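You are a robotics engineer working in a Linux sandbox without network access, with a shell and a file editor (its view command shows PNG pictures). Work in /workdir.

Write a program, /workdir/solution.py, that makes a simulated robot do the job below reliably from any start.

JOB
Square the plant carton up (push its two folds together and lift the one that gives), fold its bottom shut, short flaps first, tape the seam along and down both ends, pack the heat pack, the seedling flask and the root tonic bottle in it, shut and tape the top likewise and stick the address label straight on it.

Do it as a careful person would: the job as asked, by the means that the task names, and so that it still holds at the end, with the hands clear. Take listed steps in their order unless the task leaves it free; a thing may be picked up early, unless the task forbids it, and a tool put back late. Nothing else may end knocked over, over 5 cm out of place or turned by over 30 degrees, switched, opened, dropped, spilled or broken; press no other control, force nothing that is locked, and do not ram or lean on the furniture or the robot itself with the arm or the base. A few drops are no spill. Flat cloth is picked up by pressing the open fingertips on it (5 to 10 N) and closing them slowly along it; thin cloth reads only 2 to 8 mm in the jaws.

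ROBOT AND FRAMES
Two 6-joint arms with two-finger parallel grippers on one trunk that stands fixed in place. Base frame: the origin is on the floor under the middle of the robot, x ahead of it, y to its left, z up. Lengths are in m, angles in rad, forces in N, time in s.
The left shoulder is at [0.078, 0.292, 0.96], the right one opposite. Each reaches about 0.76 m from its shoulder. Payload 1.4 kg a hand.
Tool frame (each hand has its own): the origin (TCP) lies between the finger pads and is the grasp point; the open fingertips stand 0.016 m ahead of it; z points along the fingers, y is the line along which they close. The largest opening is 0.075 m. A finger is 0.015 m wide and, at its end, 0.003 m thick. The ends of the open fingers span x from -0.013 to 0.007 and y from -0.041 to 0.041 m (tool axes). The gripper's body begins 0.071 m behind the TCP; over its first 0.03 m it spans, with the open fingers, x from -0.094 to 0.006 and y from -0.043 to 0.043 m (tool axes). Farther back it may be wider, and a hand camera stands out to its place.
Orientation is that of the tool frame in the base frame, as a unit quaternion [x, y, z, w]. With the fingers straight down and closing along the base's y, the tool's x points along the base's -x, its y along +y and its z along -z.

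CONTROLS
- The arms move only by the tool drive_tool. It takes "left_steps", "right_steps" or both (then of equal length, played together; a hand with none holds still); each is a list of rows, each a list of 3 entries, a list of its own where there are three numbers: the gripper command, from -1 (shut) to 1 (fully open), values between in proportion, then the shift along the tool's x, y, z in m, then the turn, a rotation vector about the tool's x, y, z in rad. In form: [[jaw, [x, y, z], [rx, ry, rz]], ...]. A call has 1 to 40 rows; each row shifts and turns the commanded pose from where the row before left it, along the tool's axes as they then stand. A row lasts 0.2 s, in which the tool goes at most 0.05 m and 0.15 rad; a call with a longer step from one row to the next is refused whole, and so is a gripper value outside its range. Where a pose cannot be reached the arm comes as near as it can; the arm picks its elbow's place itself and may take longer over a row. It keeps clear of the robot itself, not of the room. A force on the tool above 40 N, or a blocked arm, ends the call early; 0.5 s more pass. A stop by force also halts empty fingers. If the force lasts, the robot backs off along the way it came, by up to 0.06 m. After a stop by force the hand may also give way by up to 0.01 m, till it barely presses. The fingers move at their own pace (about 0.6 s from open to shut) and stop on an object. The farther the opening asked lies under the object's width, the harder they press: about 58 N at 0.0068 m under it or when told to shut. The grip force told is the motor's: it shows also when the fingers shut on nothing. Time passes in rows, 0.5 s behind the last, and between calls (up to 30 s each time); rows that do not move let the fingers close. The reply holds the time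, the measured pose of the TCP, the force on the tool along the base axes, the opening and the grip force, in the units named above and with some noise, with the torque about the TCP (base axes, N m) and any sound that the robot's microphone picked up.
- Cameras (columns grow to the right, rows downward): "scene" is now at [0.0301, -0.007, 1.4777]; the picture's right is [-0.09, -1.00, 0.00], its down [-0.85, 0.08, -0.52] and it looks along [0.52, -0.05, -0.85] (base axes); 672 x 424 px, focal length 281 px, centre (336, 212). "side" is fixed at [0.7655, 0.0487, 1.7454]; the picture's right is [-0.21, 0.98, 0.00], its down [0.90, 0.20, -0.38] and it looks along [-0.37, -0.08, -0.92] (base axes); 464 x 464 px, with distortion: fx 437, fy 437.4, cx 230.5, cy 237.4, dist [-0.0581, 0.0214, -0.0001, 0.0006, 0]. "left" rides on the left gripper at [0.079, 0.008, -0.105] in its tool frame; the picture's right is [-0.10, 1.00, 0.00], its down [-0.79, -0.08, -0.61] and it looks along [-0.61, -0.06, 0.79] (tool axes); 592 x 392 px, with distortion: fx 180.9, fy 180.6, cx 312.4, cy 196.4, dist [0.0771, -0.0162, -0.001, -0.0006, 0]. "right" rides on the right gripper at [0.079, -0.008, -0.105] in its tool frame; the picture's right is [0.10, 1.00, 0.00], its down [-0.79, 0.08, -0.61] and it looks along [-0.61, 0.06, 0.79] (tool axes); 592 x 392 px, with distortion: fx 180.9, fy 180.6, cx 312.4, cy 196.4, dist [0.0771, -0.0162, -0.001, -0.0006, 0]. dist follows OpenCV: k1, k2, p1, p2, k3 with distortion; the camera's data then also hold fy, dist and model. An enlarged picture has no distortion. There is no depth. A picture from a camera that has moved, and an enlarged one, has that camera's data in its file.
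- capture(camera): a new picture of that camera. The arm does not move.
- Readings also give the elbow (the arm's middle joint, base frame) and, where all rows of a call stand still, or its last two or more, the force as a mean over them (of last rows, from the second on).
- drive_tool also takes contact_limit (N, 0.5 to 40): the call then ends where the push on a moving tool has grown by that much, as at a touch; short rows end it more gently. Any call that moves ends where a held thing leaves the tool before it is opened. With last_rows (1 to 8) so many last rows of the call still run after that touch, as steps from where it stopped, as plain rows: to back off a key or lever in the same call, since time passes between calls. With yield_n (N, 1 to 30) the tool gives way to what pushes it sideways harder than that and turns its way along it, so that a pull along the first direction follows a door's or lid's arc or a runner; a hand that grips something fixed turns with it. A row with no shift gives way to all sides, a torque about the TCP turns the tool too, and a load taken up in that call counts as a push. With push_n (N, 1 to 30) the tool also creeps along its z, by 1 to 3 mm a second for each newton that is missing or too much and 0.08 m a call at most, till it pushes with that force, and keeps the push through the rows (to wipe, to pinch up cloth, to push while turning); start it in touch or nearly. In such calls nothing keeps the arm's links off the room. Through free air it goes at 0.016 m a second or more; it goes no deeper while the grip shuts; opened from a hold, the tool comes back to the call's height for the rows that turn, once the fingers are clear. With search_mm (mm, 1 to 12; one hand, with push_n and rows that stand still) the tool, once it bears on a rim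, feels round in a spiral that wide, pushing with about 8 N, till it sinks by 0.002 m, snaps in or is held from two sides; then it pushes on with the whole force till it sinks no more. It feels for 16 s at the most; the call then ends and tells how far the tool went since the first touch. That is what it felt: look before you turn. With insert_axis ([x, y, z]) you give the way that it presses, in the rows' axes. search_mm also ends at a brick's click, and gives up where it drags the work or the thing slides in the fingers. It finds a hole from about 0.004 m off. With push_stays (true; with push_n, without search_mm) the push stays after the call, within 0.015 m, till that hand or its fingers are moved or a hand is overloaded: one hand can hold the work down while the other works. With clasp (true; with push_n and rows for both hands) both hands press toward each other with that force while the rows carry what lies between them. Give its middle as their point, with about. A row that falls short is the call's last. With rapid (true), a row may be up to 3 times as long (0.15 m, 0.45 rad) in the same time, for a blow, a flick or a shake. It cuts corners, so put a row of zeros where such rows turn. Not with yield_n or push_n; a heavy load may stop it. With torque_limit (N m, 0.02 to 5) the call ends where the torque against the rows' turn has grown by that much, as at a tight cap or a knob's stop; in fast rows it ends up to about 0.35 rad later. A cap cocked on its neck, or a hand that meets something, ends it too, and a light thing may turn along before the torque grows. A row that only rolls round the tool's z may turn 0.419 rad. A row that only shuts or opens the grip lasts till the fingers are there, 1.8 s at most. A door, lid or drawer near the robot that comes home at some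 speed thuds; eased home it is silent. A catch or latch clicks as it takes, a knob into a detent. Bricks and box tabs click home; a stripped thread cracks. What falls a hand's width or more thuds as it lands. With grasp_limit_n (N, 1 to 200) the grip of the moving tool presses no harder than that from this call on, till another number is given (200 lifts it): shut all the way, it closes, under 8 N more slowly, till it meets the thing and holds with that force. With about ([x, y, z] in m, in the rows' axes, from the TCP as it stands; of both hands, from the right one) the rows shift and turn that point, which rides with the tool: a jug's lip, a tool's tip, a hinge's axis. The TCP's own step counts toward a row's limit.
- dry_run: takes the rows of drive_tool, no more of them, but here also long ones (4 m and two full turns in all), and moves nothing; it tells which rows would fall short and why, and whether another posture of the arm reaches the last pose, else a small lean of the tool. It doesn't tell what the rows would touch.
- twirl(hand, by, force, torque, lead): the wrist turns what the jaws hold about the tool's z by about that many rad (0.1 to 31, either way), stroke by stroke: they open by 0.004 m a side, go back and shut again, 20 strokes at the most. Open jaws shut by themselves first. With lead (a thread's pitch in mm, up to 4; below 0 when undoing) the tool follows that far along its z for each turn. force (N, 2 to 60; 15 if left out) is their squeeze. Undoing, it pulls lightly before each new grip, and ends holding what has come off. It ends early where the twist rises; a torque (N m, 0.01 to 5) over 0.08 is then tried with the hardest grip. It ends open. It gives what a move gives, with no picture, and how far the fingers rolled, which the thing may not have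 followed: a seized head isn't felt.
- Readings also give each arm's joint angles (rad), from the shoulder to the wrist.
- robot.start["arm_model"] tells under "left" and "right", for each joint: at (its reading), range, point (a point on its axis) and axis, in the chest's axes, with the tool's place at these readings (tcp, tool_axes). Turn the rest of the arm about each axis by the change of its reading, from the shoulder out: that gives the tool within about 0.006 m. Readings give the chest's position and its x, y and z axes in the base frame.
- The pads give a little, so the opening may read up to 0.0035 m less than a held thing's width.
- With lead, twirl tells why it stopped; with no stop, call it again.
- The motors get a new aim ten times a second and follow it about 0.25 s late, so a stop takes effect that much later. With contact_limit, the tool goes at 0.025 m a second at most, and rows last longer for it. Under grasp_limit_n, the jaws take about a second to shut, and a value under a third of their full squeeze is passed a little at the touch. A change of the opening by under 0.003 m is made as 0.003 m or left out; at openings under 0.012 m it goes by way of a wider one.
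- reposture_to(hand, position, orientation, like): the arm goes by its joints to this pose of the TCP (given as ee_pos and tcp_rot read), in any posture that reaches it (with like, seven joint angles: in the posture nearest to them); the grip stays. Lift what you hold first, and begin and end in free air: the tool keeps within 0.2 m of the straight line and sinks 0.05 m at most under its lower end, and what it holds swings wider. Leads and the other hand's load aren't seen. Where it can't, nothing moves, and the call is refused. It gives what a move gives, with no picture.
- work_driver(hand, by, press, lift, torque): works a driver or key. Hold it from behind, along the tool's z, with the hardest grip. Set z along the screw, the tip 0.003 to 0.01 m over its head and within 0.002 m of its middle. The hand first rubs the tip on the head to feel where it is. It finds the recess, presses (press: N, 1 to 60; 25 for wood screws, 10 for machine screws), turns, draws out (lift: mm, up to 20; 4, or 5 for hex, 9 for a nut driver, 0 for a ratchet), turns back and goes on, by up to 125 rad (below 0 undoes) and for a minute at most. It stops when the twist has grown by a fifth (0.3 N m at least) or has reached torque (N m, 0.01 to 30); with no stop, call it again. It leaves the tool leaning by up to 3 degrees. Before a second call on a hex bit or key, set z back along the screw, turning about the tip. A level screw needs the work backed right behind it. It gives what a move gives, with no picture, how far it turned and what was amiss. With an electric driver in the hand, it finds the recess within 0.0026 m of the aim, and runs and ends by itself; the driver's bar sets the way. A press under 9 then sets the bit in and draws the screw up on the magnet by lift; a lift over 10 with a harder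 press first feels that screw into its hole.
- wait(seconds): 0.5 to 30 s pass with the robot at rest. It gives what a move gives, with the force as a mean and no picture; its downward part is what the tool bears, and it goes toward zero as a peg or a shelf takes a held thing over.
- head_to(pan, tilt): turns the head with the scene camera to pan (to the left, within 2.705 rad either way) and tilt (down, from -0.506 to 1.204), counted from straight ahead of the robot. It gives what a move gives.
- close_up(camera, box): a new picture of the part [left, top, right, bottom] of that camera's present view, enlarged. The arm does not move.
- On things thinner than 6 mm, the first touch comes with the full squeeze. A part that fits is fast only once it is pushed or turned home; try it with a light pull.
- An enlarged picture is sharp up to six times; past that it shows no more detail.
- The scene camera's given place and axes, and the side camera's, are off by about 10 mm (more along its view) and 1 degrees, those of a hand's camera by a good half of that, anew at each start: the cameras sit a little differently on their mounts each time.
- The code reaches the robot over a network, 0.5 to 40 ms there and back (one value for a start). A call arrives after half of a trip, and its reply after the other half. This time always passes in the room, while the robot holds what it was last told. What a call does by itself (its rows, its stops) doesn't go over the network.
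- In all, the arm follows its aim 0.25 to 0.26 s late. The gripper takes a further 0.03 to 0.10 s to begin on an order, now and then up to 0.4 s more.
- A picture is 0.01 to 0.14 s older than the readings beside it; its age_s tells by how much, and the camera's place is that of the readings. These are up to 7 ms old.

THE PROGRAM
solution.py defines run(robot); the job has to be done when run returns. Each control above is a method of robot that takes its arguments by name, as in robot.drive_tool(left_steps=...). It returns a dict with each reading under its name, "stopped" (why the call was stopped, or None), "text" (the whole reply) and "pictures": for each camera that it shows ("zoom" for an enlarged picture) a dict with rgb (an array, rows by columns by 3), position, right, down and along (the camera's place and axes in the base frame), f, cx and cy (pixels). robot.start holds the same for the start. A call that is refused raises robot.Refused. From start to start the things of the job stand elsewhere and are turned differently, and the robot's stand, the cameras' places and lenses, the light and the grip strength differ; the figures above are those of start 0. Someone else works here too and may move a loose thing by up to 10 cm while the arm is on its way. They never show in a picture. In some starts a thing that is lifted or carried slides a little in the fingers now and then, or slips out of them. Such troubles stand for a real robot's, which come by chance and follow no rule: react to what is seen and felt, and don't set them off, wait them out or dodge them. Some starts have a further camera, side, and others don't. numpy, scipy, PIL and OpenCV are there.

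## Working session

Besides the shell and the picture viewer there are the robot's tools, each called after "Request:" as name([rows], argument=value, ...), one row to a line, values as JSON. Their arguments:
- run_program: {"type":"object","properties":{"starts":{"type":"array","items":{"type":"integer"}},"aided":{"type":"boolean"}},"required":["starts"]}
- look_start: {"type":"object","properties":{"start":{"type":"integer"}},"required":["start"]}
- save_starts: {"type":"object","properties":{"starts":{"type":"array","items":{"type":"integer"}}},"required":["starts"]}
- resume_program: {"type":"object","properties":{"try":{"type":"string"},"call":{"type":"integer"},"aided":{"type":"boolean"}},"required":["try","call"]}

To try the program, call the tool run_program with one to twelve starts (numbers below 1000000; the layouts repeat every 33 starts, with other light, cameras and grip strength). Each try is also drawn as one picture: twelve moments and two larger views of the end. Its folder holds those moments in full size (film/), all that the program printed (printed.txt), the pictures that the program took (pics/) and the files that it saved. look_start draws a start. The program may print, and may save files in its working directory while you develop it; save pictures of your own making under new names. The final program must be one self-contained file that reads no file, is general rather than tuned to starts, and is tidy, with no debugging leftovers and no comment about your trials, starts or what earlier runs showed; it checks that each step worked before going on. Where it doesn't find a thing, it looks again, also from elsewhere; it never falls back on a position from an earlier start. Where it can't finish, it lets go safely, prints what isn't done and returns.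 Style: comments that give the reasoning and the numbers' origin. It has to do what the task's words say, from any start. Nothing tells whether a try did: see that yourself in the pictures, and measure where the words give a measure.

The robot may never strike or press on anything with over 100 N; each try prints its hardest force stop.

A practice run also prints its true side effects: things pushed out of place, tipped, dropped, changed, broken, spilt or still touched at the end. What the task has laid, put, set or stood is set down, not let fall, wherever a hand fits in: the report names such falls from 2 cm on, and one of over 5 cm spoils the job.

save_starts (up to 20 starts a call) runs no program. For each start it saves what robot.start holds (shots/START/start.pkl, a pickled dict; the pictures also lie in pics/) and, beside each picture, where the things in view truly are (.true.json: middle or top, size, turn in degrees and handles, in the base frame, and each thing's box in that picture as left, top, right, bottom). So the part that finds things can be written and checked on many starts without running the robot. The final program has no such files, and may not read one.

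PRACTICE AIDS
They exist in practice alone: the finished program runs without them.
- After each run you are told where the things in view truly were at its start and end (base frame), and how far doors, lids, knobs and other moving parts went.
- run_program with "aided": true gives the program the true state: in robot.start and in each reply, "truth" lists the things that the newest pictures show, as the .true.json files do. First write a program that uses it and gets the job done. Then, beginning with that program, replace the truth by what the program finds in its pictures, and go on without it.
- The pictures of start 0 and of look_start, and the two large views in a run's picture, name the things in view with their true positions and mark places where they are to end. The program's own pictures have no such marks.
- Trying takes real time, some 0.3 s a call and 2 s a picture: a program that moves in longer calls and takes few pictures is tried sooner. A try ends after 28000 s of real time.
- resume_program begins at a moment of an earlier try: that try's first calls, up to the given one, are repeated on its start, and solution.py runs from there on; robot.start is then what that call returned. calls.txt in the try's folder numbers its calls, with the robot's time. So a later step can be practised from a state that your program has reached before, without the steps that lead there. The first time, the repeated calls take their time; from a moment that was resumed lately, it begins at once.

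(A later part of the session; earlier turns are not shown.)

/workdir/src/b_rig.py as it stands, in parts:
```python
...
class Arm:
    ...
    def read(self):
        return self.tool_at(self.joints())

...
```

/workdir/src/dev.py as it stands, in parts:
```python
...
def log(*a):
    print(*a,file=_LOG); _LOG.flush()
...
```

View /workdir/runs/167_start307/film.png

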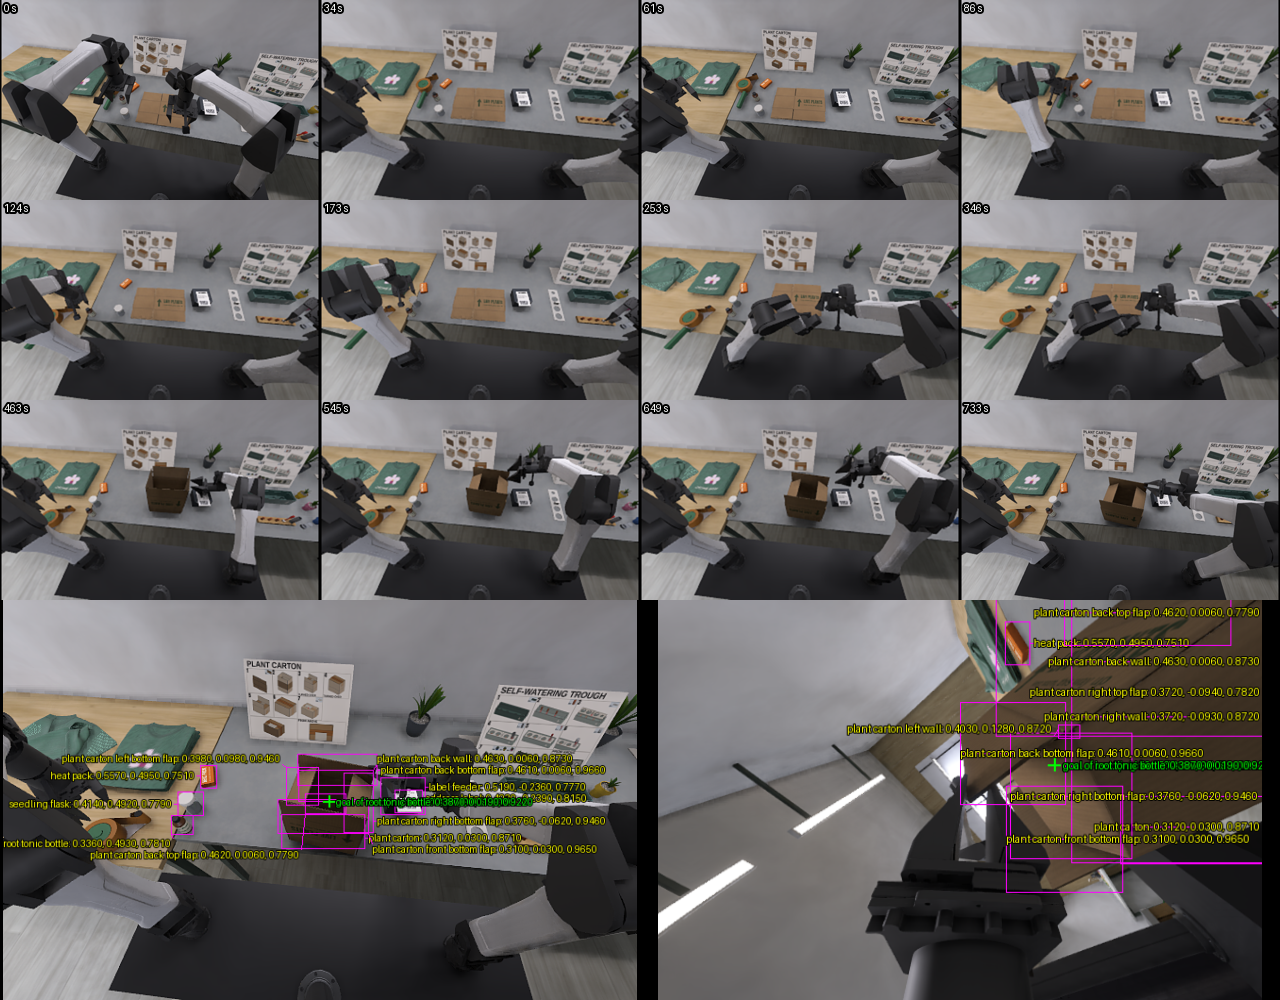

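```bash
cd /workdir && for h in left right; do ./rc 167 307 326 333 $h | cut -c1-175; done; echo; awk '/===== 4/,/===== 5/' runs/167_start308/log.txt | cut -c1-160 | grep -v " see "; grep -h "short flaps [0-9]" runs/16[357]_*/log.txt | awk '{printf "%s/%s ",$4,$5}'; grep -iE "cal|offset" runs/167_start307/log.txt | head -5 | cut -c1-250
```

```text
326 close_ - aim [0.471 0.165 0.979] told [0.48  0.159 0.988] read [0.478 0.162 0.987] q [0.28 0.51 1.16 1.12 1.53 0.18] F [-5.  2. -2.] op 0.050 
327 drive_ 7 aim [0.468 0.101 0.979] told [0.48  0.159 0.988] read [0.473 0.127 0.988] q [0.4  0.58 1.03 1.21 1.65 0.29] F [-8. 11. -3.] op 0.050 
328 drive_ 8 aim [0.468 0.101 0.904] told [0.474 0.095 0.985] read [0.499 0.113 0.946] q [0.4  0.53 1.32 0.82 1.64 0.3 ] F [-4.  7. 12.] op 0.050 
329 drive_ 3 aim [0.469 0.117 0.904] told [0.47  0.098 0.897] read [0.495 0.106 0.94 ] q [0.38 0.52 1.36 0.78 1.54 0.28] F [-3.  2.  5.] op 0.031 
330 wait - aim [0.469 0.117 0.904] told [0.474 0.114 0.91 ] read [0.495 0.106 0.939] q [0.38 0.52 1.37 0.77 1.53 0.28] F [0. 0. 6.] op 0.019 
331 drive_ 2 aim [0.468 0.101 0.904] told [0.474 0.114 0.91 ] read [0.49  0.101 0.931] q [0.41 0.55 1.33 0.82 1.59 0.31] F [-6.  5.  3.] op 0.050 
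332 drive_ 4 aim [0.468 0.101 0.979] told [0.473 0.096 0.908] read [0.472 0.101 0.984] q [0.42 0.58 1.06 1.14 1.58 0.31] F [-8.  4. -4.] op 0.050 
333 drive_ 18 aim [0.254 0.544 1.007] told [0.472 0.096 0.983] read [0.252 0.549 1.011] q [-0.9   0.09  1.59  1.19  1.59 -0.05] F [2. 0. 0.] op 0.050 
326 close_ - aim [ 0.456 -0.153  0.979] told [ 0.457 -0.151  0.99 ] read [ 0.458 -0.15   0.982] q [0.32 0.41 1.33 1.03 1.57 0.38] F [5. 3. 0.] op 0.050 
327 drive_ 7 aim [ 0.459 -0.089  0.979] told [ 0.457 -0.151  0.99 ] read [ 0.459 -0.113  0.987] q [0.44 0.51 1.15 1.15 1.7  0.48] F [-6. -9. -2.] op 0.050 
328 drive_ 8 aim [ 0.459 -0.089  0.904] told [ 0.46  -0.086  0.982] read [ 0.482 -0.098  0.944] q [0.44 0.48 1.4  0.8  1.67 0.5 ] F [ 0. -7. 15.] op 0.050 
329 drive_ 3 aim [ 0.458 -0.105  0.904] told [ 0.457 -0.088  0.895] read [ 0.478 -0.096  0.943] q [0.43 0.46 1.44 0.76 1.62 0.48] F [ 2.  1. 14.] op 0.018 
330 wait - aim [ 0.458 -0.105  0.904] told [ 0.46  -0.103  0.908] read [ 0.478 -0.097  0.944] q [0.43 0.46 1.44 0.76 1.62 0.48] F [ 3.  0. 12.] op 0.018 
331 drive_ 2 aim [ 0.459 -0.089  0.904] told [ 0.46  -0.103  0.908] read [ 0.474 -0.085  0.926] q [0.46 0.52 1.41 0.79 1.64 0.51] F [-2. -3.  4.] op 0.050 
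332 drive_ 4 aim [ 0.459 -0.089  0.979] told [ 0.461 -0.085  0.906] read [ 0.463 -0.088  0.985] q [0.46 0.52 1.15 1.09 1.64 0.51] F [-6. -4. -4.] op 0.050 
333 drive_ - aim [ 0.459 -0.089  0.979] told [ 0.46  -0.085  0.981] read [ 0.462 -0.088  0.985] q [0.46 0.52 1.15 1.09 1.64 0.51] F [-5. -3. -3.] op 0.050 

===== 4 fold the bottom's short flaps in cpu 41
[312] carton False [0.4862 0.0019 0.871 ] 90.71090654301827 [66911] fill 0.975 off 0.0006
[316] short flaps 3.9 6.5
[321] carton False [0.4844 0.0075 0.871 ] 90.71090654301827 [61823] fill 0.961 off 0.0092
[325] fallen? bottle [0.4726 0.4406] score 1.63 share 0.62
CKPT 5 326
===== 5 crease the bottom's far flap cpu 42
4.7/2.9 3.4/3.5 4.6/3.9 3.9/3.8 3.8/2.6 4.4/3.4 4.4/3.9 3.7/4.1 4.1/3.7 4.0/3.5 4.8/3.8 3.6/2.9 3.8/3.5 3.8/3.4 5.5/3.0 4.9/3.4 4.7/2.1 4.7/3.5 4.3/4.0 4.1/3.7 4.2/4.2 5.1/3.3 4.1/3.3 4.2/3.4 4.4/3.8 4.3/3.7 4.2/3.7 4.5/3.3 4.1/3.9 3.5/3.4 4.1/3.9 3.9/3.4 3.6/3.7 4.1/3.3 3.9/3.4 4.8/2.9 4.3/4.5 5.2/2.8 4.4/3.7 3.4/2.6 3.9/3.3 2.1/2.0 3.9/6.5 4.4/2.4 5.7/4.5 3.8/4.2 4.1/3.4 3.5/3.7 3.9/3.6 3.7/3.0 3.9/3.2 3.2/3.6 4.3/3.5 3.8/3.5 4.0/4.4 4.5/4.4 3.3/4.0 3.5/3.2 3.8/3.1 4.6/3.2 3.9/3.2 4.2/4.8 [44] calibration [0.1 0.2 0.3 0.9 0.6 0.4 0.2 0.4 0.2 1.  0.4 0.3 0.7 0.2 0.4 0.8 0.1 0.2]
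  !! call 352 drive_tool stopped in row 8 (right hand): the held thing left the tool; the commanded pose is now the measured one []
  !! call 377 drive_tool stopped in row 4 (right hand): the held thing left the tool; the commanded pose is now the measured one []
  !! call 401 drive_tool stopped in row 6 (right hand): the held thing left the tool; the commanded pose is now the measured one []
  !! call 424 drive_tool stopped in row 5 (right hand): the held thing left the tool; the commanded pose is now the measured one []
```

```bash
cd /workdir && cat > /tmp/sf.py <<'E'
import glob,re,pickle,numpy as np,sys
for d in sorted(glob.glob('/workdir/runs/16[357]_*')):
    try: rec={r['n']:r for r in pickle.load(open(d+'/rec.pkl','rb'))}
    except Exception as e: print(d,e);continue
    out=[]
    for n in re.findall(r'\[(\d+)\] short flaps [0-9]',open(d+'/log.txt').read()):
        n=int(n);s=''
        for h,sg in(('left',1),('right',-1)):
            def lag(k):
                r=rec[k];return (np.array(r['last'][h+'_ee_pos'])-rec[k+1]['told'][h][:3,3])*1000
            s+=' %s over %2.0f F%3.0f dn %2.0f/%2.0f pin %2.0f'%(h[0],lag(n-3)[1]*sg,rec[n-3]['last'][h+'_contact_force'][1]*sg,lag(n-2)[1]*sg,lag(n-2)[2],lag(n)[2])
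        out.append(s)
    print(d[-3:],' ||'.join(out))
E
python3 /tmp/sf.py
```

```text
286  l over 29 F  9 dn -1/23 pin  6 r over 32 F 10 dn -5/17 pin  2 || l over 30 F 10 dn -3/19 pin  2 r over 26 F  9 dn -3/17 pin -0
287  l over 33 F 10 dn -0/22 pin  4 r over 35 F 12 dn -0/22 pin  4 || l over 32 F 10 dn -2/18 pin  2 r over 31 F 11 dn -2/21 pin  3
288  l over 32 F 11 dn -1/26 pin  4 r over 33 F 10 dn -3/22 pin  4 || l over 29 F 10 dn -2/25 pin  8 r over 30 F 11 dn -6/20 pin  2
289  l over 32 F  9 dn  1/22 pin  5 r over 28 F  9 dn -3/22 pin  6 || l over 33 F 10 dn -0/19 pin  1 r over 24 F  8 dn -3/20 pin  2
290  l over 33 F  9 dn -1/24 pin  5 r over 33 F 11 dn  3/25 pin  9 || l over -2 F  1 dn  0/ 0 pin  4 r over -1 F  4 dn -0/ 0 pin -0
291  l over 34 F 10 dn  3/24 pin  6 r over 34 F 10 dn -4/18 pin  2 || l over 32 F  8 dn  1/19 pin  1 r over 29 F  9 dn -5/17 pin  1
292 
293  l over 31 F 10 dn -1/25 pin  6 r over 30 F 10 dn -2/20 pin  5 || l over 30 F  9 dn -1/20 pin  3 r over 30 F  9 dn -2/20 pin -1
294  l over 33 F  9 dn  3/23 pin  7 r over 29 F  9 dn -1/21 pin  5 || l over 33 F  9 dn  0/22 pin  5 r over 30 F  9 dn -3/20 pin  2
295  l over 32 F 10 dn  1/24 pin  5 r over 33 F  9 dn -4/23 pin  8
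296  l over  0 F  1 dn  0/ 0 pin  6 r over -0 F  0 dn -0/ 0 pin  8 || l over 31 F  9 dn  1/23 pin  5 r over 31 F  8 dn -2/20 pin  2
297  l over 29 F 12 dn -1/23 pin  3 r over 29 F  9 dn  1/25 pin 10 || l over 28 F  9 dn -5/23 pin  4 r over 29 F 10 dn -1/20 pin  3
298  l over 31 F  8 dn -0/25 pin  6 r over 32 F 10 dn  0/27 pin  8 || l over 29 F  9 dn -3/21 pin  4 r over 29 F  9 dn -2/22 pin  3
299  l over -0 F  3 dn  0/ 0 pin  1 r over -0 F  2 dn -0/ 0 pin  8 || l over -1 F  1 dn  0/ 0 pin  3 r over -0 F  0 dn -0/ 0 pin  3
300  l over 33 F 10 dn  0/22 pin  5 r over 33 F  7 dn -0/21 pin  6 || l over 29 F  9 dn -1/18 pin  2 r over 27 F  8 dn -2/21 pin  3
301  l over -1 F  4 dn  0/ 0 pin  3 r over -2 F  4 dn -0/ 0 pin  4 || l over -3 F  1 dn  0/ 0 pin  4 r over -3 F  2 dn -0/ 0 pin  2
302  l over  0 F  0 dn  0/ 0 pin  4 r over -0 F -0 dn -0/ 0 pin  6 || l over 28 F  8 dn -1/21 pin  3 r over 30 F 11 dn -3/21 pin  4
303  l over -0 F  4 dn  0/ 0 pin  6 r over  2 F  6 dn -0/ 0 pin  3 || l over 30 F  8 dn -6/18 pin  2 r over 31 F  8 dn -2/16 pin -0
304  l over 30 F 11 dn -1/22 pin  3 r over 28 F 12 dn -2/22 pin  7 || l over 31 F  9 dn  0/20 pin  3 r over 28 F  8 dn -0/22 pin  2
305  l over 33 F  9 dn  2/25 pin  7 r over 31 F  8 dn -1/23 pin  7 || l over 31 F  9 dn -1/25 pin  8 r over 22 F  9 dn -3/21 pin  4
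306  l over 29 F  8 dn  1/23 pin  4 r over 34 F  8 dn  1/25 pin  4 || l over 30 F  9 dn -1/18 pin  3 r over 31 F  9 dn -1/22 pin  4
325  l over -0 F  2 dn  0/ 0 pin  4 r over -1 F -1 dn -0/ 0 pin  8 || l over 30 F  8 dn -4/20 pin  3 r over 31 F 10 dn -5/17 pin -1
307  l over 32 F 11 dn 15/49 pin 29 r over 27 F  9 dn 10/50 pin 36
308  l over 32 F 11 dn  2/25 pin  4 r over 33 F  9 dn 11/44 pin 28
309  l over 29 F  9 dn -1/22 pin  4 r over 35 F 10 dn -4/21 pin  5
310  l over 31 F 10 dn -0/23 pin  7 r over 30 F  9 dn -1/20 pin  5 || l over  0 F -0 dn  0/ 0 pin  2 r over -0 F  0 dn -0/ 0 pin  4
311  l over 32 F  8 dn -1/22 pin  4 r over 32 F 13 dn  1/22 pin  7 || l over -1 F  0 dn  0/ 0 pin  2 r over -2 F  0 dn -0/ 0 pin  2
312  l over 29 F  9 dn  1/21 pin  4 r over 35 F 10 dn  3/26 pin 11 || l over 30 F 10 dn -1/21 pin  2 r over 31 F 10 dn -1/18 pin  0
313  l over  0 F  3 dn  0/ 0 pin  3 r over -0 F  0 dn -0/ 0 pin  2 || l over  0 F  0 dn  0/ 0 pin  3 r over -0 F -1 dn -0/ 0 pin -2
314  l over 30 F  8 dn -1/24 pin  5 r over 33 F 10 dn  1/22 pin  7 || l over 25 F  7 dn -5/16 pin -0 r over 29 F  9 dn -2/20 pin  2
315  l over 29 F  5 dn -1/21 pin  3 r over 33 F 10 dn  2/29 pin 12 || l over -3 F  1 dn  0/ 0 pin  8 r over -1 F  2 dn -0/ 0 pin  3
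316  l over 34 F 12 dn  1/26 pin  6 r over 33 F 10 dn -1/25 pin 10 || l over 33 F 10 dn -0/24 pin  2 r over 30 F  8 dn -4/23 pin  6
317  l over 30 F 10 dn  1/26 pin  5 r over 32 F 11 dn  0/25 pin  8 || l over 29 F  9 dn -1/23 pin  6 r over 28 F 10 dn -2/22 pin  5
318  l over 27 F 10 dn -4/23 pin  3 r over 30 F  9 dn -2/24 pin  8 || l over 29 F  9 dn -0/22 pin  6 r over 29 F  8 dn  2/23 pin  8
```

```bash
cd /workdir && awk '/===== 7/,/not to be seen/' runs/167_start309/log.txt | cut -c1-170 | grep -v "steer" | head -30; ./rc 167 309 368 384 left | cut -c1-190; cat src/l_pack.py | sed -n 1,150p
```

```text
===== 7 shut and tape the bottom cpu 49
[370] see gun left [0.1977 0.6188] -30.78414200008469 share 0.76 moved 0.0016
[372] last look gun 0.7303370786516854 0.0010887092286650797
[373] close in [ 0.001  -0.0023  0.001 ]
[378] pick gun 0.0217 0.022
  !! call 380 drive_tool stopped in row 5 (left hand): the held thing left the tool; the commanded pose is now the measured one []
[380] MISHAP stopped in row 5 (left hand): the held thing left the tool; the commanded pose is now the measured one
[388] carton False [0.4226 0.0406 0.871 ] 90.0 [30630] fill 0.952 off 0.0000
[389] see label scene [ 0.4378 -0.3204] -19.067780220025867 share 0.98 moved 0.0000
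[390] see flask scene [0.3826 0.339 ] 5.547491816052942 share 1.00 moved 0.0000
[391] see heat pack scene [0.5425 0.2607] 174.85772997594736 share 0.96 moved 0.0000
[392] see bottle scene [0.4425 0.3378] 21.02774459656694 share 0.91 moved 0.0000
[394] see gun left [0.2245 0.736 ] 75.0 share 0.00 moved 0.1184
[396] see gun left [0.1858 0.539 ] -37.14092612549408 share 0.04 moved 0.0826
[398] see gun scene [0.1664 0.7362] 75.89408001451456 share 0.02 moved 0.1239
[411] search gun [0.6432 0.4804] [0.0, 0.0, 0.0, 0.43, 0.07, 0.0]
[411] MISHAP the gun is not to be seen
368 drive_ 16 aim [0.233 0.6   0.845] told [0.253 0.539 1.008] read [0.241 0.592 0.849] q [-1.16  0.41  1.87  0.87  1.54  1.43] F [ 0. -0.  2.] op 0.075 
369 drive_ 1 aim [0.233 0.6   0.845] told [0.239 0.594 0.842] read [0.239 0.596 0.847] q [-1.17  0.42  1.87  0.87  1.54  1.43] F [-1. -4.  1.] op 0.075 
370 captur - aim [0.233 0.6   0.845] told [0.24  0.601 0.845] read [0.239 0.596 0.847] q [-1.17  0.42  1.87  0.87  1.54  1.43] F [-1. -4.  1.] op 0.075 
371 drive_ 2 aim [0.232 0.598 0.8  ] told [0.24  0.601 0.845] read [0.239 0.592 0.802] q [-1.16  0.5   1.95  0.7   1.54  1.42] F [1. 4. 1.] op 0.075 
372 captur - aim [0.232 0.598 0.8  ] told [0.238 0.591 0.797] read [0.239 0.592 0.802] q [-1.16  0.5   1.95  0.7   1.54  1.42] F [1. 4. 1.] op 0.075 
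373 drive_ 3 aim [0.232 0.598 0.765] told [0.238 0.591 0.797] read [0.239 0.591 0.768] q [-1.16  0.58  1.99  0.58  1.54  1.42] F [1. 1. 2.] op 0.075 
374 drive_ 1 aim [0.232 0.598 0.765] told [0.238 0.59  0.762] read [0.238 0.597 0.767] q [-1.17  0.59  1.97  0.59  1.55  1.41] F [-2. -6.  2.] op 0.075 
375 drive_ 1 aim [0.232 0.598 0.765] told [0.236 0.601 0.764] read [0.238 0.59  0.767] q [-1.16  0.59  1.98  0.59  1.54  1.41] F [ 1.  4. -2.] op 0.075 
376 drive_ 1 aim [0.232 0.598 0.765] told [0.237 0.59  0.767] read [0.238 0.595 0.767] q [-1.17  0.59  1.97  0.59  1.55  1.41] F [-2. -1. -1.] op 0.075 
377 drive_ 1 aim [0.232 0.598 0.765] told [0.237 0.604 0.769] read [0.239 0.593 0.767] q [-1.16  0.59  1.98  0.58  1.54  1.41] F [ 1.  3. -1.] op 0.075 
378 drive_ 1 aim [0.232 0.598 0.765] told [0.239 0.594 0.767] read [0.239 0.594 0.767] q [-1.16  0.59  1.98  0.58  1.54  1.41] F [1. 3. 0.] op 0.022 
379 drive_ 2 aim [0.232 0.598 0.815] told [0.239 0.594 0.767] read [0.239 0.592 0.816] q [-1.16  0.48  1.92  0.76  1.54  1.41] F [ 0.  0. -7.] op 0.022 
380 drive_ 5 aim [0.232 0.598 0.94 ] told [0.249 0.598 0.831] read [0.247 0.594 0.951] q [-1.16  0.3   1.61  1.23  1.51  1.42] F [-0. -0.  0.] op 0.000 stopped in row 5 (left hand): the held
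381 close_ - aim [0.241 0.599 0.949] told [0.247 0.594 0.951] read [0.247 0.594 0.951] q [-1.16  0.3   1.61  1.23  1.51  1.42] F [-0. -0.  0.] op 0.000 
382 drive_ 1 aim [0.241 0.599 0.949] told [0.247 0.594 0.951] read [0.247 0.593 0.952] q [-1.16  0.3   1.61  1.23  1.51  1.42] F [ 0. -0. -0.] op 0.000 
383 drive_ 1 aim [0.241 0.599 0.949] told [0.247 0.593 0.951] read [0.247 0.593 0.952] q [-1.16  0.3   1.61  1.23  1.51  1.42] F [-1.  1.  0.] op 0.012 
384 drive_ 3 aim [0.24  0.598 0.984] told [0.247 0.593 0.951] read [0.245 0.592 0.985] q [-1.16  0.29  1.49  1.36  1.51  1.42] F [ 1. -1. -3.] op 0.012 


# -------------------------------------------------------------------- packing
# Hand and camera together are 0.2 m long, and the carton 0.22 m. To reach its floor with the heat pack, the hand
# goes in lengthwise. Flask and bottle are tall enough for the camera to stay outside, over a long flap; they stand
# at mid-length, where the short flaps pass them by as they are creased.

ITEM_GRIP = 12          # N
PACKING_HEADING = rad(-37)      # of the carton's length: straight away from the left shoulder


def item_grip(name, slope, back, depth):
    """In the item's frame: the fingertips this far back from its middle and under its top."""
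    return tip_pose(vec(-back, 0, HALF[name][2] - depth), pointing(0, rad(slope), math.pi), TIP_MIDDLE)


def width_at(name, grip):
    """The item's width in this grip: the bottle is narrower at its cap."""
    return 0.023 if name == "bottle" and grip is PACKING[name][0] else 2 * HALF[name][1]


def side_grip(slope, roll):
    """For a fallen flask or bottle: astride its middle, the fingers leaning toward its foot by slope."""
    return tip_pose(vec(0.009, 0, -0.004), pointing(0, rad(slope), rad(roll)), TIP_MIDDLE)


def pushed(I, spot, d):
    """Where the heat pack comes to lie when this spot of it is pushed along d; its corners, 0.05 m out, take the friction."""
    for _ in range(8):
        lever = np.cross(UP, I[:3, :3] @ spot)
        turn = lever @ d / 8 / (0.05 ** 2 + lever @ lever)
        I = pose(I[:3, 3] + d / 8 - turn * lever, rot(UP, turn) @ I[:3, :3])
    return I


# For each item: the grip, and the item's place in a frame on the carton's floor.
PACKING = {"heat pack": (item_grip("heat pack", 72, 0.025, 0.015), pose((0.058, -0.02, 0.018), rot(EX, rad(-8)))),
           "flask": (item_grip("flask", 93, 0, 0.016), pose((-0.002, 0.038, 0.040), rot(UP, rad(-90)))),
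           "bottle": (item_grip("bottle", 90, 0, 0.013), pose((-0.014, -0.04, 0.043), rot(UP, rad(90))))}


class Packing(Taping):
    """The left hand puts the items in from above; those that stand too far off for that are fetched nearer first."""

    def floor(self):
        return shifted(level_frame(self.carton, 1), (TABLE + BOARD - self.carton.T[2, 3]) * UP)

    def room_at(self, arm, T, *skip):
        """The room at T and on the way up from it. The fingers alone may come close to the table."""
        if arm.margin(T) < 0.04:
            return -1.0
        body = self.balls(arm, T)[len(self.held[arm.hand]) + FINGER_BALLS:]
        return min((body[:, 2] - body[:, 3]).min() - TABLE,
                   *(self.gap(arm, P, ("table", "arm", *skip), MAX_OPENING) for P in (T, self.above(arm, T, 0.03), self.above(arm, T, 0.06))))

    def above(self, arm, T, height):
        return lean_in(arm, shifted(T, height * UP))

    def plan_take(self, name, grips, skews=(0,)):
        """The room, the tool's pose and the grip for taking this item; of equal ones, the first grip."""
        arm, I, best = self.rig.left, self.things[name].T, (-1.0, None, None)
        turns = np.arange(0, 360, 12) if self.things[name].is_round else np.add.outer(skews, (0, 180)).ravel()
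        for grip in grips:
            for turn in np.radians(turns):
                T = I @ pose(R=rot(UP, turn)) @ grip
                P = lean_in(arm, T)
                tilt = apart(P, T)[1]
                if tilt < rad(7):
                    best = max(best, (min(self.room_at(arm, P), 0.008) + 0.001 * min(arm.margin(P), 0.5) - 0.01 * tilt, P, grip), key=lambda b: b[0])
            if best[0] > 0.008:
                break
        return best

    def take(self, name, T, grip):
        arm, held = self.rig.left, inv(self.places[name]) @ T
        arm.jaw, arm.push_at = jaw_for(width_at(name, grip) + 0.02) if has_fallen(self.places[name]) else OPEN, TIP_MIDDLE
        height = 0.16 if name == "flask" else 0.08      # in the hand's shadow its cap is as grey as the table
        T = self.reach_for(name, arm, lambda: (self.above(arm, self.places[name] @ held, height), self.places[name] @ held))
        arm.move(self.above(arm, T, 0.03))
        self.close_in(arm, name, T)
        self.pick_up(arm, name, grip, width_at(name, grip), ITEM_GRIP)
        self.held["left"] = placed_balls(inv(grip), shape_of(name, pose()).shell())
        arm.move(self.above(arm, T, 0.03), self.above(arm, T, 0.06), step=0.015)

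    def set_down(self, name, I, grip, height, shove=np.zeros(3)):
        """Lower the item from this height to its place I, shove it on, let go of it with little play, and rise again.

        If the hand is held up on its way down, it tries a little to the item's side that faces the robot.
        """
        arm = self.rig.left
        for aside in (0, 0.008, 0.008):
            I = shifted(I, -aside * unit(vec(I[0, 3] - BASE_X, I[1, 3] - BASE_Y, 0)))
            way = [lean_in(arm, shifted(I @ grip, h * UP), I[:3, 3] + h * UP) for h in np.linspace(height, 0, 7)]
            self.travel(arm, way[0])
            arm.move(way[1])
            arm.settle(0.002)
            if DEBUG: DEBUG("over")
            arm.move(*way[2:], step=0.012)
            note("down", name, arm.read()[:3, 3] - arm.aim[:3, 3])
            if arm.read()[2, 3] - arm.aim[2, 3] < 0.013:
                break
            arm.move(*way[-2::-1], step=0.02)
        else:
            raise Mishap("the %s does not get down to its place" % name)
        arm.settle(0.002, 2)
        arm.move_by(shove - 0.002 * UP, step=0.004)
        if DEBUG: DEBUG("in")
        if arm.opening() < 0.01:
            raise Mishap("the %s has slipped from the jaws" % name)
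        self.laid(arm, I)
        if has_fallen(I):
            self.put(name, I)
        arm.grip(jaw_for(arm.opening() + 0.011))
        if arm.is_squeezing():
            arm.grip(jaw_for(arm.opening() + 0.008))
        arm.move(*way[-2::-1], step=0.02)

    def free_spot(self, name, grip, stored, stances):
        """The room and the item's pose at a spot far to the left, where this grip can set it down in one of these stances.

        It must be possible to take it again from there, and those that are stored too.
        """
        arm, best = self.rig.left, (-1.0, None, -1.0)
        others = [t for other, t in self.things.items() if other != name]
        hands = [self.balls(arm, self.plan_take(other, [PACKING[other][0]])[1], MAX_OPENING) for other in stored]
        middles = [np.array([(*t.T[:3, 3], t.half[1] + 0.005)]) for t in others if t.is_round]
        for y in self.bench_edge - np.arange(0.035, 0.2, 0.02):
            for x, stance in product(np.arange(self.table_edge + 0.04, 0.6, 0.02), stances):
                F, worth = flat_pose(x, y, math.atan2(y - BASE_Y, x - BASE_X)), 0.1 * y - 0.02 * abs(x - (0.55 if name == "heat pack" else 0.3))
                I, item = F @ stance, shape_of(name, F @ stance)
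                again = I @ side_grip(45, 0) if has_fallen(I) else F @ STANCE[name] @ PACKING[name][0]
                room = min(0.015, arm.margin(again) / 8 + 0.005, arm.margin(I @ grip) / 8)
                if room > 0 and room + worth > best[0]:
                    room = min(room, clearance(item.shell(), others) - 0.005, *map(item.gap, hands + middles))
                if room > -0.01 and room + worth > best[0]:
                    room = min(room, *(self.room_at(arm, lean_in(arm, T), name) for T in (I @ grip, again)))
                    best = max(best, (room + worth, I, room), key=lambda b: b[0])
        note("spot", name, best[1] is not None and best[1][:2, 3], best[2])
        return best[2], best[1]

    def plan_fetch(self, name):
        """The room, the tool's pose, the grip, and the stances in which the item may be set down."""
        if has_fallen(self.places[name]):
            return (-1.0,) if name == "heat pack" else self.plan_righting(name)
        grips = [item_grip(name, slope, back, depth) for slope in (70, 60, 50, 42, 35, 28) for back, depth in
                 (((0, 0.03), (0, 0.042)) if self.things[name].is_round else ((0.02, 0.016), (0, 0.016), (-0.02, 0.016)))]
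        return (*self.plan_take(name, grips, (0, -12, 12)), [STANCE[name]])

    def plan_righting(self, name):
        """Fingers that come from its lid's side can stand it up. If it lies wrong for that, it is first turned round.
```

```bash
cd /workdir && ls runs/167_start309/film runs/167_start309/pics | tr '\n' ' ' | cut -c1-1500; cat src/g_look.py | sed -n 1,153p
```

```text
runs/167_start309/film: 00_0s.png 01_38s.png 02_72s.png 03_103s.png 04_150s.png 05_210s.png 06_316s.png 07_443s.png 08_586s.png 09_689s.png 10_812s.png 11_916s.png  runs/167_start309/pics: 000_left.json 000_left.png 000_right.json 000_right.png 000_scene.json 000_scene.png 000_side.json 000_side.png 003_scene.json 003_scene.png 004_zoom.json 004_zoom.png 007_left.json 007_left.png 009_left.json 009_left.png 012_left.json 012_left.png 014_left.json 014_left.png 016_left.json 016_left.png 019_left.json 019_left.png 022_left.json 022_left.png 024_left.json 024_left.png 026_left.json 026_left.png 031_right.json 031_right.png 033_right.json 033_right.png 035_right.json 035_right.png 038_right.json 038_right.png 041_right.json 041_right.png 043_right.json 043_right.png 046_right.json 046_right.png 048_right.json 048_right.png 050_right.json 050_right.png 053_scene.json 053_scene.png 054_zoom.json 054_zoom.png 055_scene.json 055_scene.png 056_zoom.json 056_zoom.png 057_scene.json 057_scene.png 058_zoom.json 058_zoom.png 059_zoom.json 059_zoom.png 060_zoom.json 060_zoom.png 061_zoom.json 061_zoom.png 062_zoom.json 062_zoom.png 063_zoom.json 063_zoom.png 064_zoom.json 064_zoom.png 065_zoom.json 065_zoom.png 066_zoom.json 066_zoom.png 067_zoom.json 067_zoom.png 068_zoom.json 068_zoom.png 069_zoom.json 069_zoom.png 070_zoom.json 070_zoom.png 071_zoom.json 071_zoom.png 072_zoom.json 072_zoom.png 073_zoom.json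 073_zoom.png 075_zoom.json 075_zoom.png 076_zoom.json 076_zoom.png 077_zoom.jso


# ------------------------------------------------------- keeping track of things

FOUND = {**dict.fromkeys(PARTS, SEEN), "flask": 0.8, "label": 0.8}      # at a new place: the white leaflet passes for these by 0.7
STRAY = 0.12            # a loose thing may have been moved by 0.1 m


class Looking(Room):
    """Where the loose things are. They are looked for again before each step, and from the hand before each grip."""

    def put(self, name, T):
        self.places[name], self.things[name] = T, shape_of(name, T)
        if name == "label":
            self.things["feeder"] = Thing(T @ FEEDER.T, FEEDER.half)

    def lifted(self, name):
        del self.places[name], self.things[name]

    def close_in(self, arm, name, T):
        """The last stretch to the grip at T: after one more look, and without leaning on anything."""
        arm.settle(0.002)
        seen, share = self.look_near(name, self.places[name], arm.hand)
        note("last look", name, share, apart(seen, self.places[name])[0])
        if share > FOUND[name] and apart(seen, self.places[name])[0] > (0.03 if has_fallen(seen) else 0.015):
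            self.put(name, seen)
            raise Mishap("the %s has been moved" % name)
        arm.move(T, step=0.012)
        note("close in", arm.read()[:3, 3] - T[:3, 3])
        if (T - arm.read())[:3, 3] @ T[:3, 2] > 0.009:
            raise Mishap("the fingers have met something on their way to the %s" % name)
        arm.settle()

    def pick_up(self, arm, name, grip, width, force):
        """Shut the jaws, which stand round the thing with this grip, and see that they meet its width."""
        opening = arm.grip(SHUT, force)
        note("pick", name, opening, width)
        if not -0.006 < opening - width < 0.005:
            raise Mishap("the jaws missed the %s" % name)
        arm.load, self.taken = name, (arm.aim @ inv(grip), grip)
        self.lifted(name)

    def has_lost(self, arm):
        """Either the robot has just told so, or the jaws show it by shutting."""
        return "held thing" in (self.rig.reply["stopped"] or "") or self.rig.call("wait", seconds=1)[arm.hand + "_opening"] < 0.006

    def laid(self, arm, T):
        """What the hand held now lies at T, or under it. An item in the carton is packed, and needs no more watching."""
        name, arm.load, arm.weight, self.held[arm.hand] = arm.load, None, 0.0, np.zeros((0, 4))
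        if name == "gun" or not self.is_over_carton(T):
            self.put(name, flat_pose(*T[:2, 3], yaw_of(T)) @ STANCE[name])

    def is_over_carton(self, T):
        return self.things["carton"].gap(np.array([(*T[:2, 3], TABLE + 0.05, 0)])) < 0

    def find_lost(self, name, T):
        """What slipped from the jaws over the carton may yet have bounced off it."""
        if name not in self.places:
            found, share = self.look_near(name, flat_pose(*T[:2, 3], 0) @ STANCE[name])
            if share > 0.75 and not self.is_over_carton(found):
                self.put(name, found)

    def set_table(self, edge, bench):
        """The leaflet's foot stands 0.42 m behind the table's edge, and it leans back by 36 degrees.

        The bench's own work lies from 0.165 m behind that edge and 0.08 m to the left of the table on.
        """
        self.table_edge, self.bench_edge = edge, bench
        self.things["shirts"] = Thing(pose((edge + 0.365, bench + 0.33, TABLE + 0.02)), (0.2, 0.25, 0.02))
        self.things["leaflet"] = Thing(pose((edge + 0.415, bench - 0.46, TABLE), rot(EY, rad(36))) @ pose((0.002, 0, 0.165)),
                                       (0.002, 0.26, 0.165))

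    def look_near(self, name, T, camera="scene"):
        """The thing's likeliest place near T, and the share of its outline that shows there."""
        if camera == "scene":
            view = self.eyes.close(np.vstack([corners(pose(T[:3, 3]), (STRAY, STRAY)), shape_of(name, T).points()]))
        else:
            view = self.eyes.look(camera)
        return find_thing(view, name, np.repeat(T[:2, 3], 2) + STRAY * vec(-1, 1, -1, 1), has_fallen(T))

    def see_thing(self, name, camera="scene"):
        """Look for it near where it was. Returns how far it has moved, or None if it is not to be seen."""
        old = self.places[name]
        T, share = self.look_near(name, old, camera)
        moved = apart(old, T)[0]
        note("see", name, camera, T[:2, 3], math.degrees(yaw_of(T)), "share %.2f moved %.4f" % (share, moved))
        if share < (SEEN if moved < 0.02 else FOUND[name]):
            return None
        if name == "heat pack" and T[:3, 0] @ old[:3, 0] < 0:
            T = T @ pose(R=rot(UP, math.pi))
        self.put(name, T)
        return moved

    def search(self, name):
        """Look for it all over the table: from the head, with a closer look at each find, and failing that from each hand."""
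        x0, x1, finds = self.table_edge - 0.15 * (name == "gun"), self.table_edge + 0.44, []
        for y in (-0.25, 0.1, 0.45):
            view = self.eyes.close(corners(flat_pose((x0 + x1) / 2, y, 0), ((x1 - x0) / 2 + 0.03, 0.26), 0.0, 0.08), margin=0)
            T, share = find_thing(view, name, (x0, x1, y - 0.21, y + 0.21))
            finds.append(self.look_near(name, T) if share > 0.45 else (T, share))
        for arm, y in ((self.rig.left, 0.35), (self.rig.left, 0.1), (self.rig.right, -0.2)):
            if max(share for _, share in finds) > FOUND[name] + 0.07:
                break
            self.travel(arm, pose((0.48, y, 1.08), pointing(0, rad(55), math.pi)))
            finds.append(find_thing(self.eyes.look(arm.hand), name, (x0, x1, y - 0.25, y + 0.25)))
            self.park(arm)
        T, share = max(finds, key=lambda find: find[1])
        note("search", name, T[:2, 3], [round(float(share), 2) for _, share in finds])
        if share < FOUND[name]:
            raise Mishap("the %s is not to be seen" % name)
        self.put(name, T)

    def survey(self):
        """A thing that does not show now is hidden, and is taken to be where it was last seen.

        The head sees the bench too much from the side; what lies there is left to the hand's camera.
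        """
        for name, T in list(self.places.items()):
            if T[1, 3] < self.bench_edge:
                self.see_thing(name)

    def see_from_afar(self, name, arm):
        """For a thing that does not show from near, as in the hand's own shadow."""
        if name != "gun" and self.see_thing(name) is not None:
            return
        self.travel(arm, lean_in(arm, shifted(arm.aim, 0.1 * UP)))
        if self.see_thing(name, arm.hand) is None:
            self.park(arm)
            if self.see_thing(name) is None:
                self.search(name)

    def reach_for(self, name, arm, plan):
        """Bring the hand near the thing and look from there. plan() gives the pose to look from and the pose to grip in.

        Returns the latter, corrected by what was seen.
        """
        for _ in range(5):
            near, T = plan()
            before = self.places[name]
            self.travel(arm, near)
            arm.settle(0.003, 2)
            if self.see_thing(name, arm.hand) is None:
                self.see_from_afar(name, arm)
            if self.things[name].is_round and not (has_fallen(before) or has_fallen(self.places[name])):
                self.put(name, pose(self.places[name][:3, 3], before[:3, :3]))
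            d, a = apart(before, self.places[name])
            if d < 0.012 and a < rad(8):
                if apart(arm.aim, near)[0] > 0.01:
                    self.travel(arm, near)
                return self.places[name] @ inv(before) @ T
            if d > 0.03 or has_fallen(before) != has_fallen(self.places[name]):
                raise Mishap("the %s has been moved" % name)
        raise Mishap("the %s is not to be seen from the hand" % name)
```

```bash
cd /workdir && ./mont 2 620 runs/167_start309/film/04_150s.png runs/167_start309/pics/370_left.png runs/167_start309/film/09_689s.png runs/167_start309/pics/394_left.png; grep -h "held thing" runs/1[0-9][0-9]_*/log.txt | grep -c MISHAP; python3 - <<'E'
import glob,re
# slips of the gun: where did they happen
for f in sorted(glob.glob('/workdir/runs/*/log.txt')):
    L=open(f).read().splitlines();step=None;pick=None
    for l in L:
        if l.startswith('====='): step=l.split()[1]
        m=re.match(r'\[(\d+)\] pick (gun|heat pack|flask|bottle)',l)
        if m: pick=(int(m[1]),m[2])
        m=re.match(r'\[(\d+)\] MISHAP stopped in row (\d+) \(left hand\): the held thing',l)
        if m and pick and int(m[1])-pick[0]<60 and pick[1]=='gun': print(f.split('/')[3],'step',step,'calls after pick',int(m[1])-pick[0],'row',m[2])
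E
```

```text
45
087_start36 step 0 calls after pick 3 row 9
101_start68 step 0 calls after pick 2 row 3
101_start74 step 0 calls after pick 3 row 4
128_start220 step 0 calls after pick 2 row 1
140_start248 step 17 calls after pick 1 row 2
148_start254 step 16 calls after pick 1 row 2
154_start275 step 16 calls after pick 1 row 2
163_start290 step 16 calls after pick 1 row 2
167_start309 step 7 calls after pick 2 row 5[ WARN:0@0.022] global loadsave.cpp:275 findDecoder imread_('runs/167_start309/pics/370_left.png'): can't open/read file: check file path/integrity
Traceback (most recent call last):
  File "/workdir/./mont", line 6, in <module>
    im=cv2.imread(f);im=cv2.resize(im,(W,im.shape[0]*W//im.shape[1]),interpolation=cv2.INTER_AREA)
                                         ^^^^^^^^
AttributeError: 'NoneType' object has no attribute 'shape'
```

View /tmp/a.png

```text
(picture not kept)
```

```bash
cd /workdir && ls runs/167_start309/pics | grep png | grep left | tail -14 | tr '\n' ' '; tail -c 600 runs/167_start309/printed.txt; cat exp/all.py; python3 - <<'E'
import pickle
for r in pickle.load(open('/workdir/runs/167_start309/rec.pkl','rb')):
    if 379<=r['n']<=384: print(r['n'],r['r'].get('heard'),r['last'].get('time'),r['r']['stopped'])
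E
grep -n "" runs/167_start309/calls.txt | sed -n 366,384p | tr '\n' ';'
```

```text
500_left.png 504_left.png 516_left.png 518_left.png 527_left.png 530_left.png 542_left.png 544_left.png 553_left.png 556_left.png 571_left.png 573_left.png 581_left.png 584_left.png EXC <run_path>.Mishap: the gun is not to be seen
def main(w):
    global DEBUG
    DEBUG=lambda tag: (snap(w.rig,tag,(0.46,0.15,0.8),0.3,('scene',)),tt(w)) if tag=='mishap' else tgun(w) if tag=='grip' else tt(w) if tag in('hooked','pinned','bent') else (snap(w.rig,tag,w.rig.left.aim[:3,3],0.1,('scene',)),tt(w)) if tag in('nudge','nudged') else (snap(w.rig,tag,w.rig.right.aim[:3,3],0.1,('scene','right')),tt(w)) if tag=='hover' else None
    if not hasattr(w,'next'):
        w.prepare();w.next=0;tt(w);ckpt(w,'0')
    steps=w.steps()
    while w.next<min(len(steps),LAST):
        log('=====',w.next,steps[w.next][0],'cpu %.0f'%_time.process_time())
        try: w.do(*steps[w.next][1:]);w.next+=1
        finally: snap(w.rig,'step%d'%w.next,(0.46,0.12,0.8),0.27,('scene',));tt(w)
        ckpt(w,str(w.next))
def tgun(w):
    if not aided(w): return
    t=truth(w.rig).get('green tape gun')
    log('   G',t and {k:t[k] for k in t if k in('centre','handles','yaw','tilt')},'tool',w.rig.left.read()[:3,3])
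LAST=99
379 None 571.0 None
380 thud 573.0 stopped in row 5 (left hand): the held thing left the tool; the commanded pose is now the measured one
381 None 573.0 None
382 None 573.8 None
383 None 574.7 None
384 None 575.9 None
366:366 555.0 s close_up;367:367 555.1 s close_up;368:368 558.9 s drive_tool;369:369 559.6 s drive_tool;370:370 559.7 s capture;371:371 562.7 s drive_tool;372:372 562.7 s capture;373:373 566.0 s drive_tool;374:374 566.7 s drive_tool;375:375 567.4 s drive_tool;376:376 568.2 s drive_tool;377:377 568.9 s drive_tool;378:378 570.0 s drive_tool;379:379 571.0 s drive_tool;380:380 573.0 s drive_tool;381:381 573.0 s close_up;382:382 573.8 s drive_tool;383:383 574.7 s drive_tool;384:384 575.9 s drive_tool;
```

```bash
cd /workdir && d=runs/167_start309; a=$(ls $d/pics/*_left.png | awk -F/ '{n=substr($4,1,3)+0; if(n>=425&&n<=480) print}' | tr '\n' ' '); echo $a; set -- $a; ./mont 2 620 $d/film/04_150s.png $1 $d/film/08_586s.png $3
```

```text
runs/167_start309/pics/437_left.png runs/167_start309/pics/439_left.png runs/167_start309/pics/447_left.png runs/167_start309/pics/451_left.png runs/167_start309/pics/463_left.png runs/167_start309/pics/465_left.png runs/167_start309/pics/474_left.png runs/167_start309/pics/477_left.png
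```

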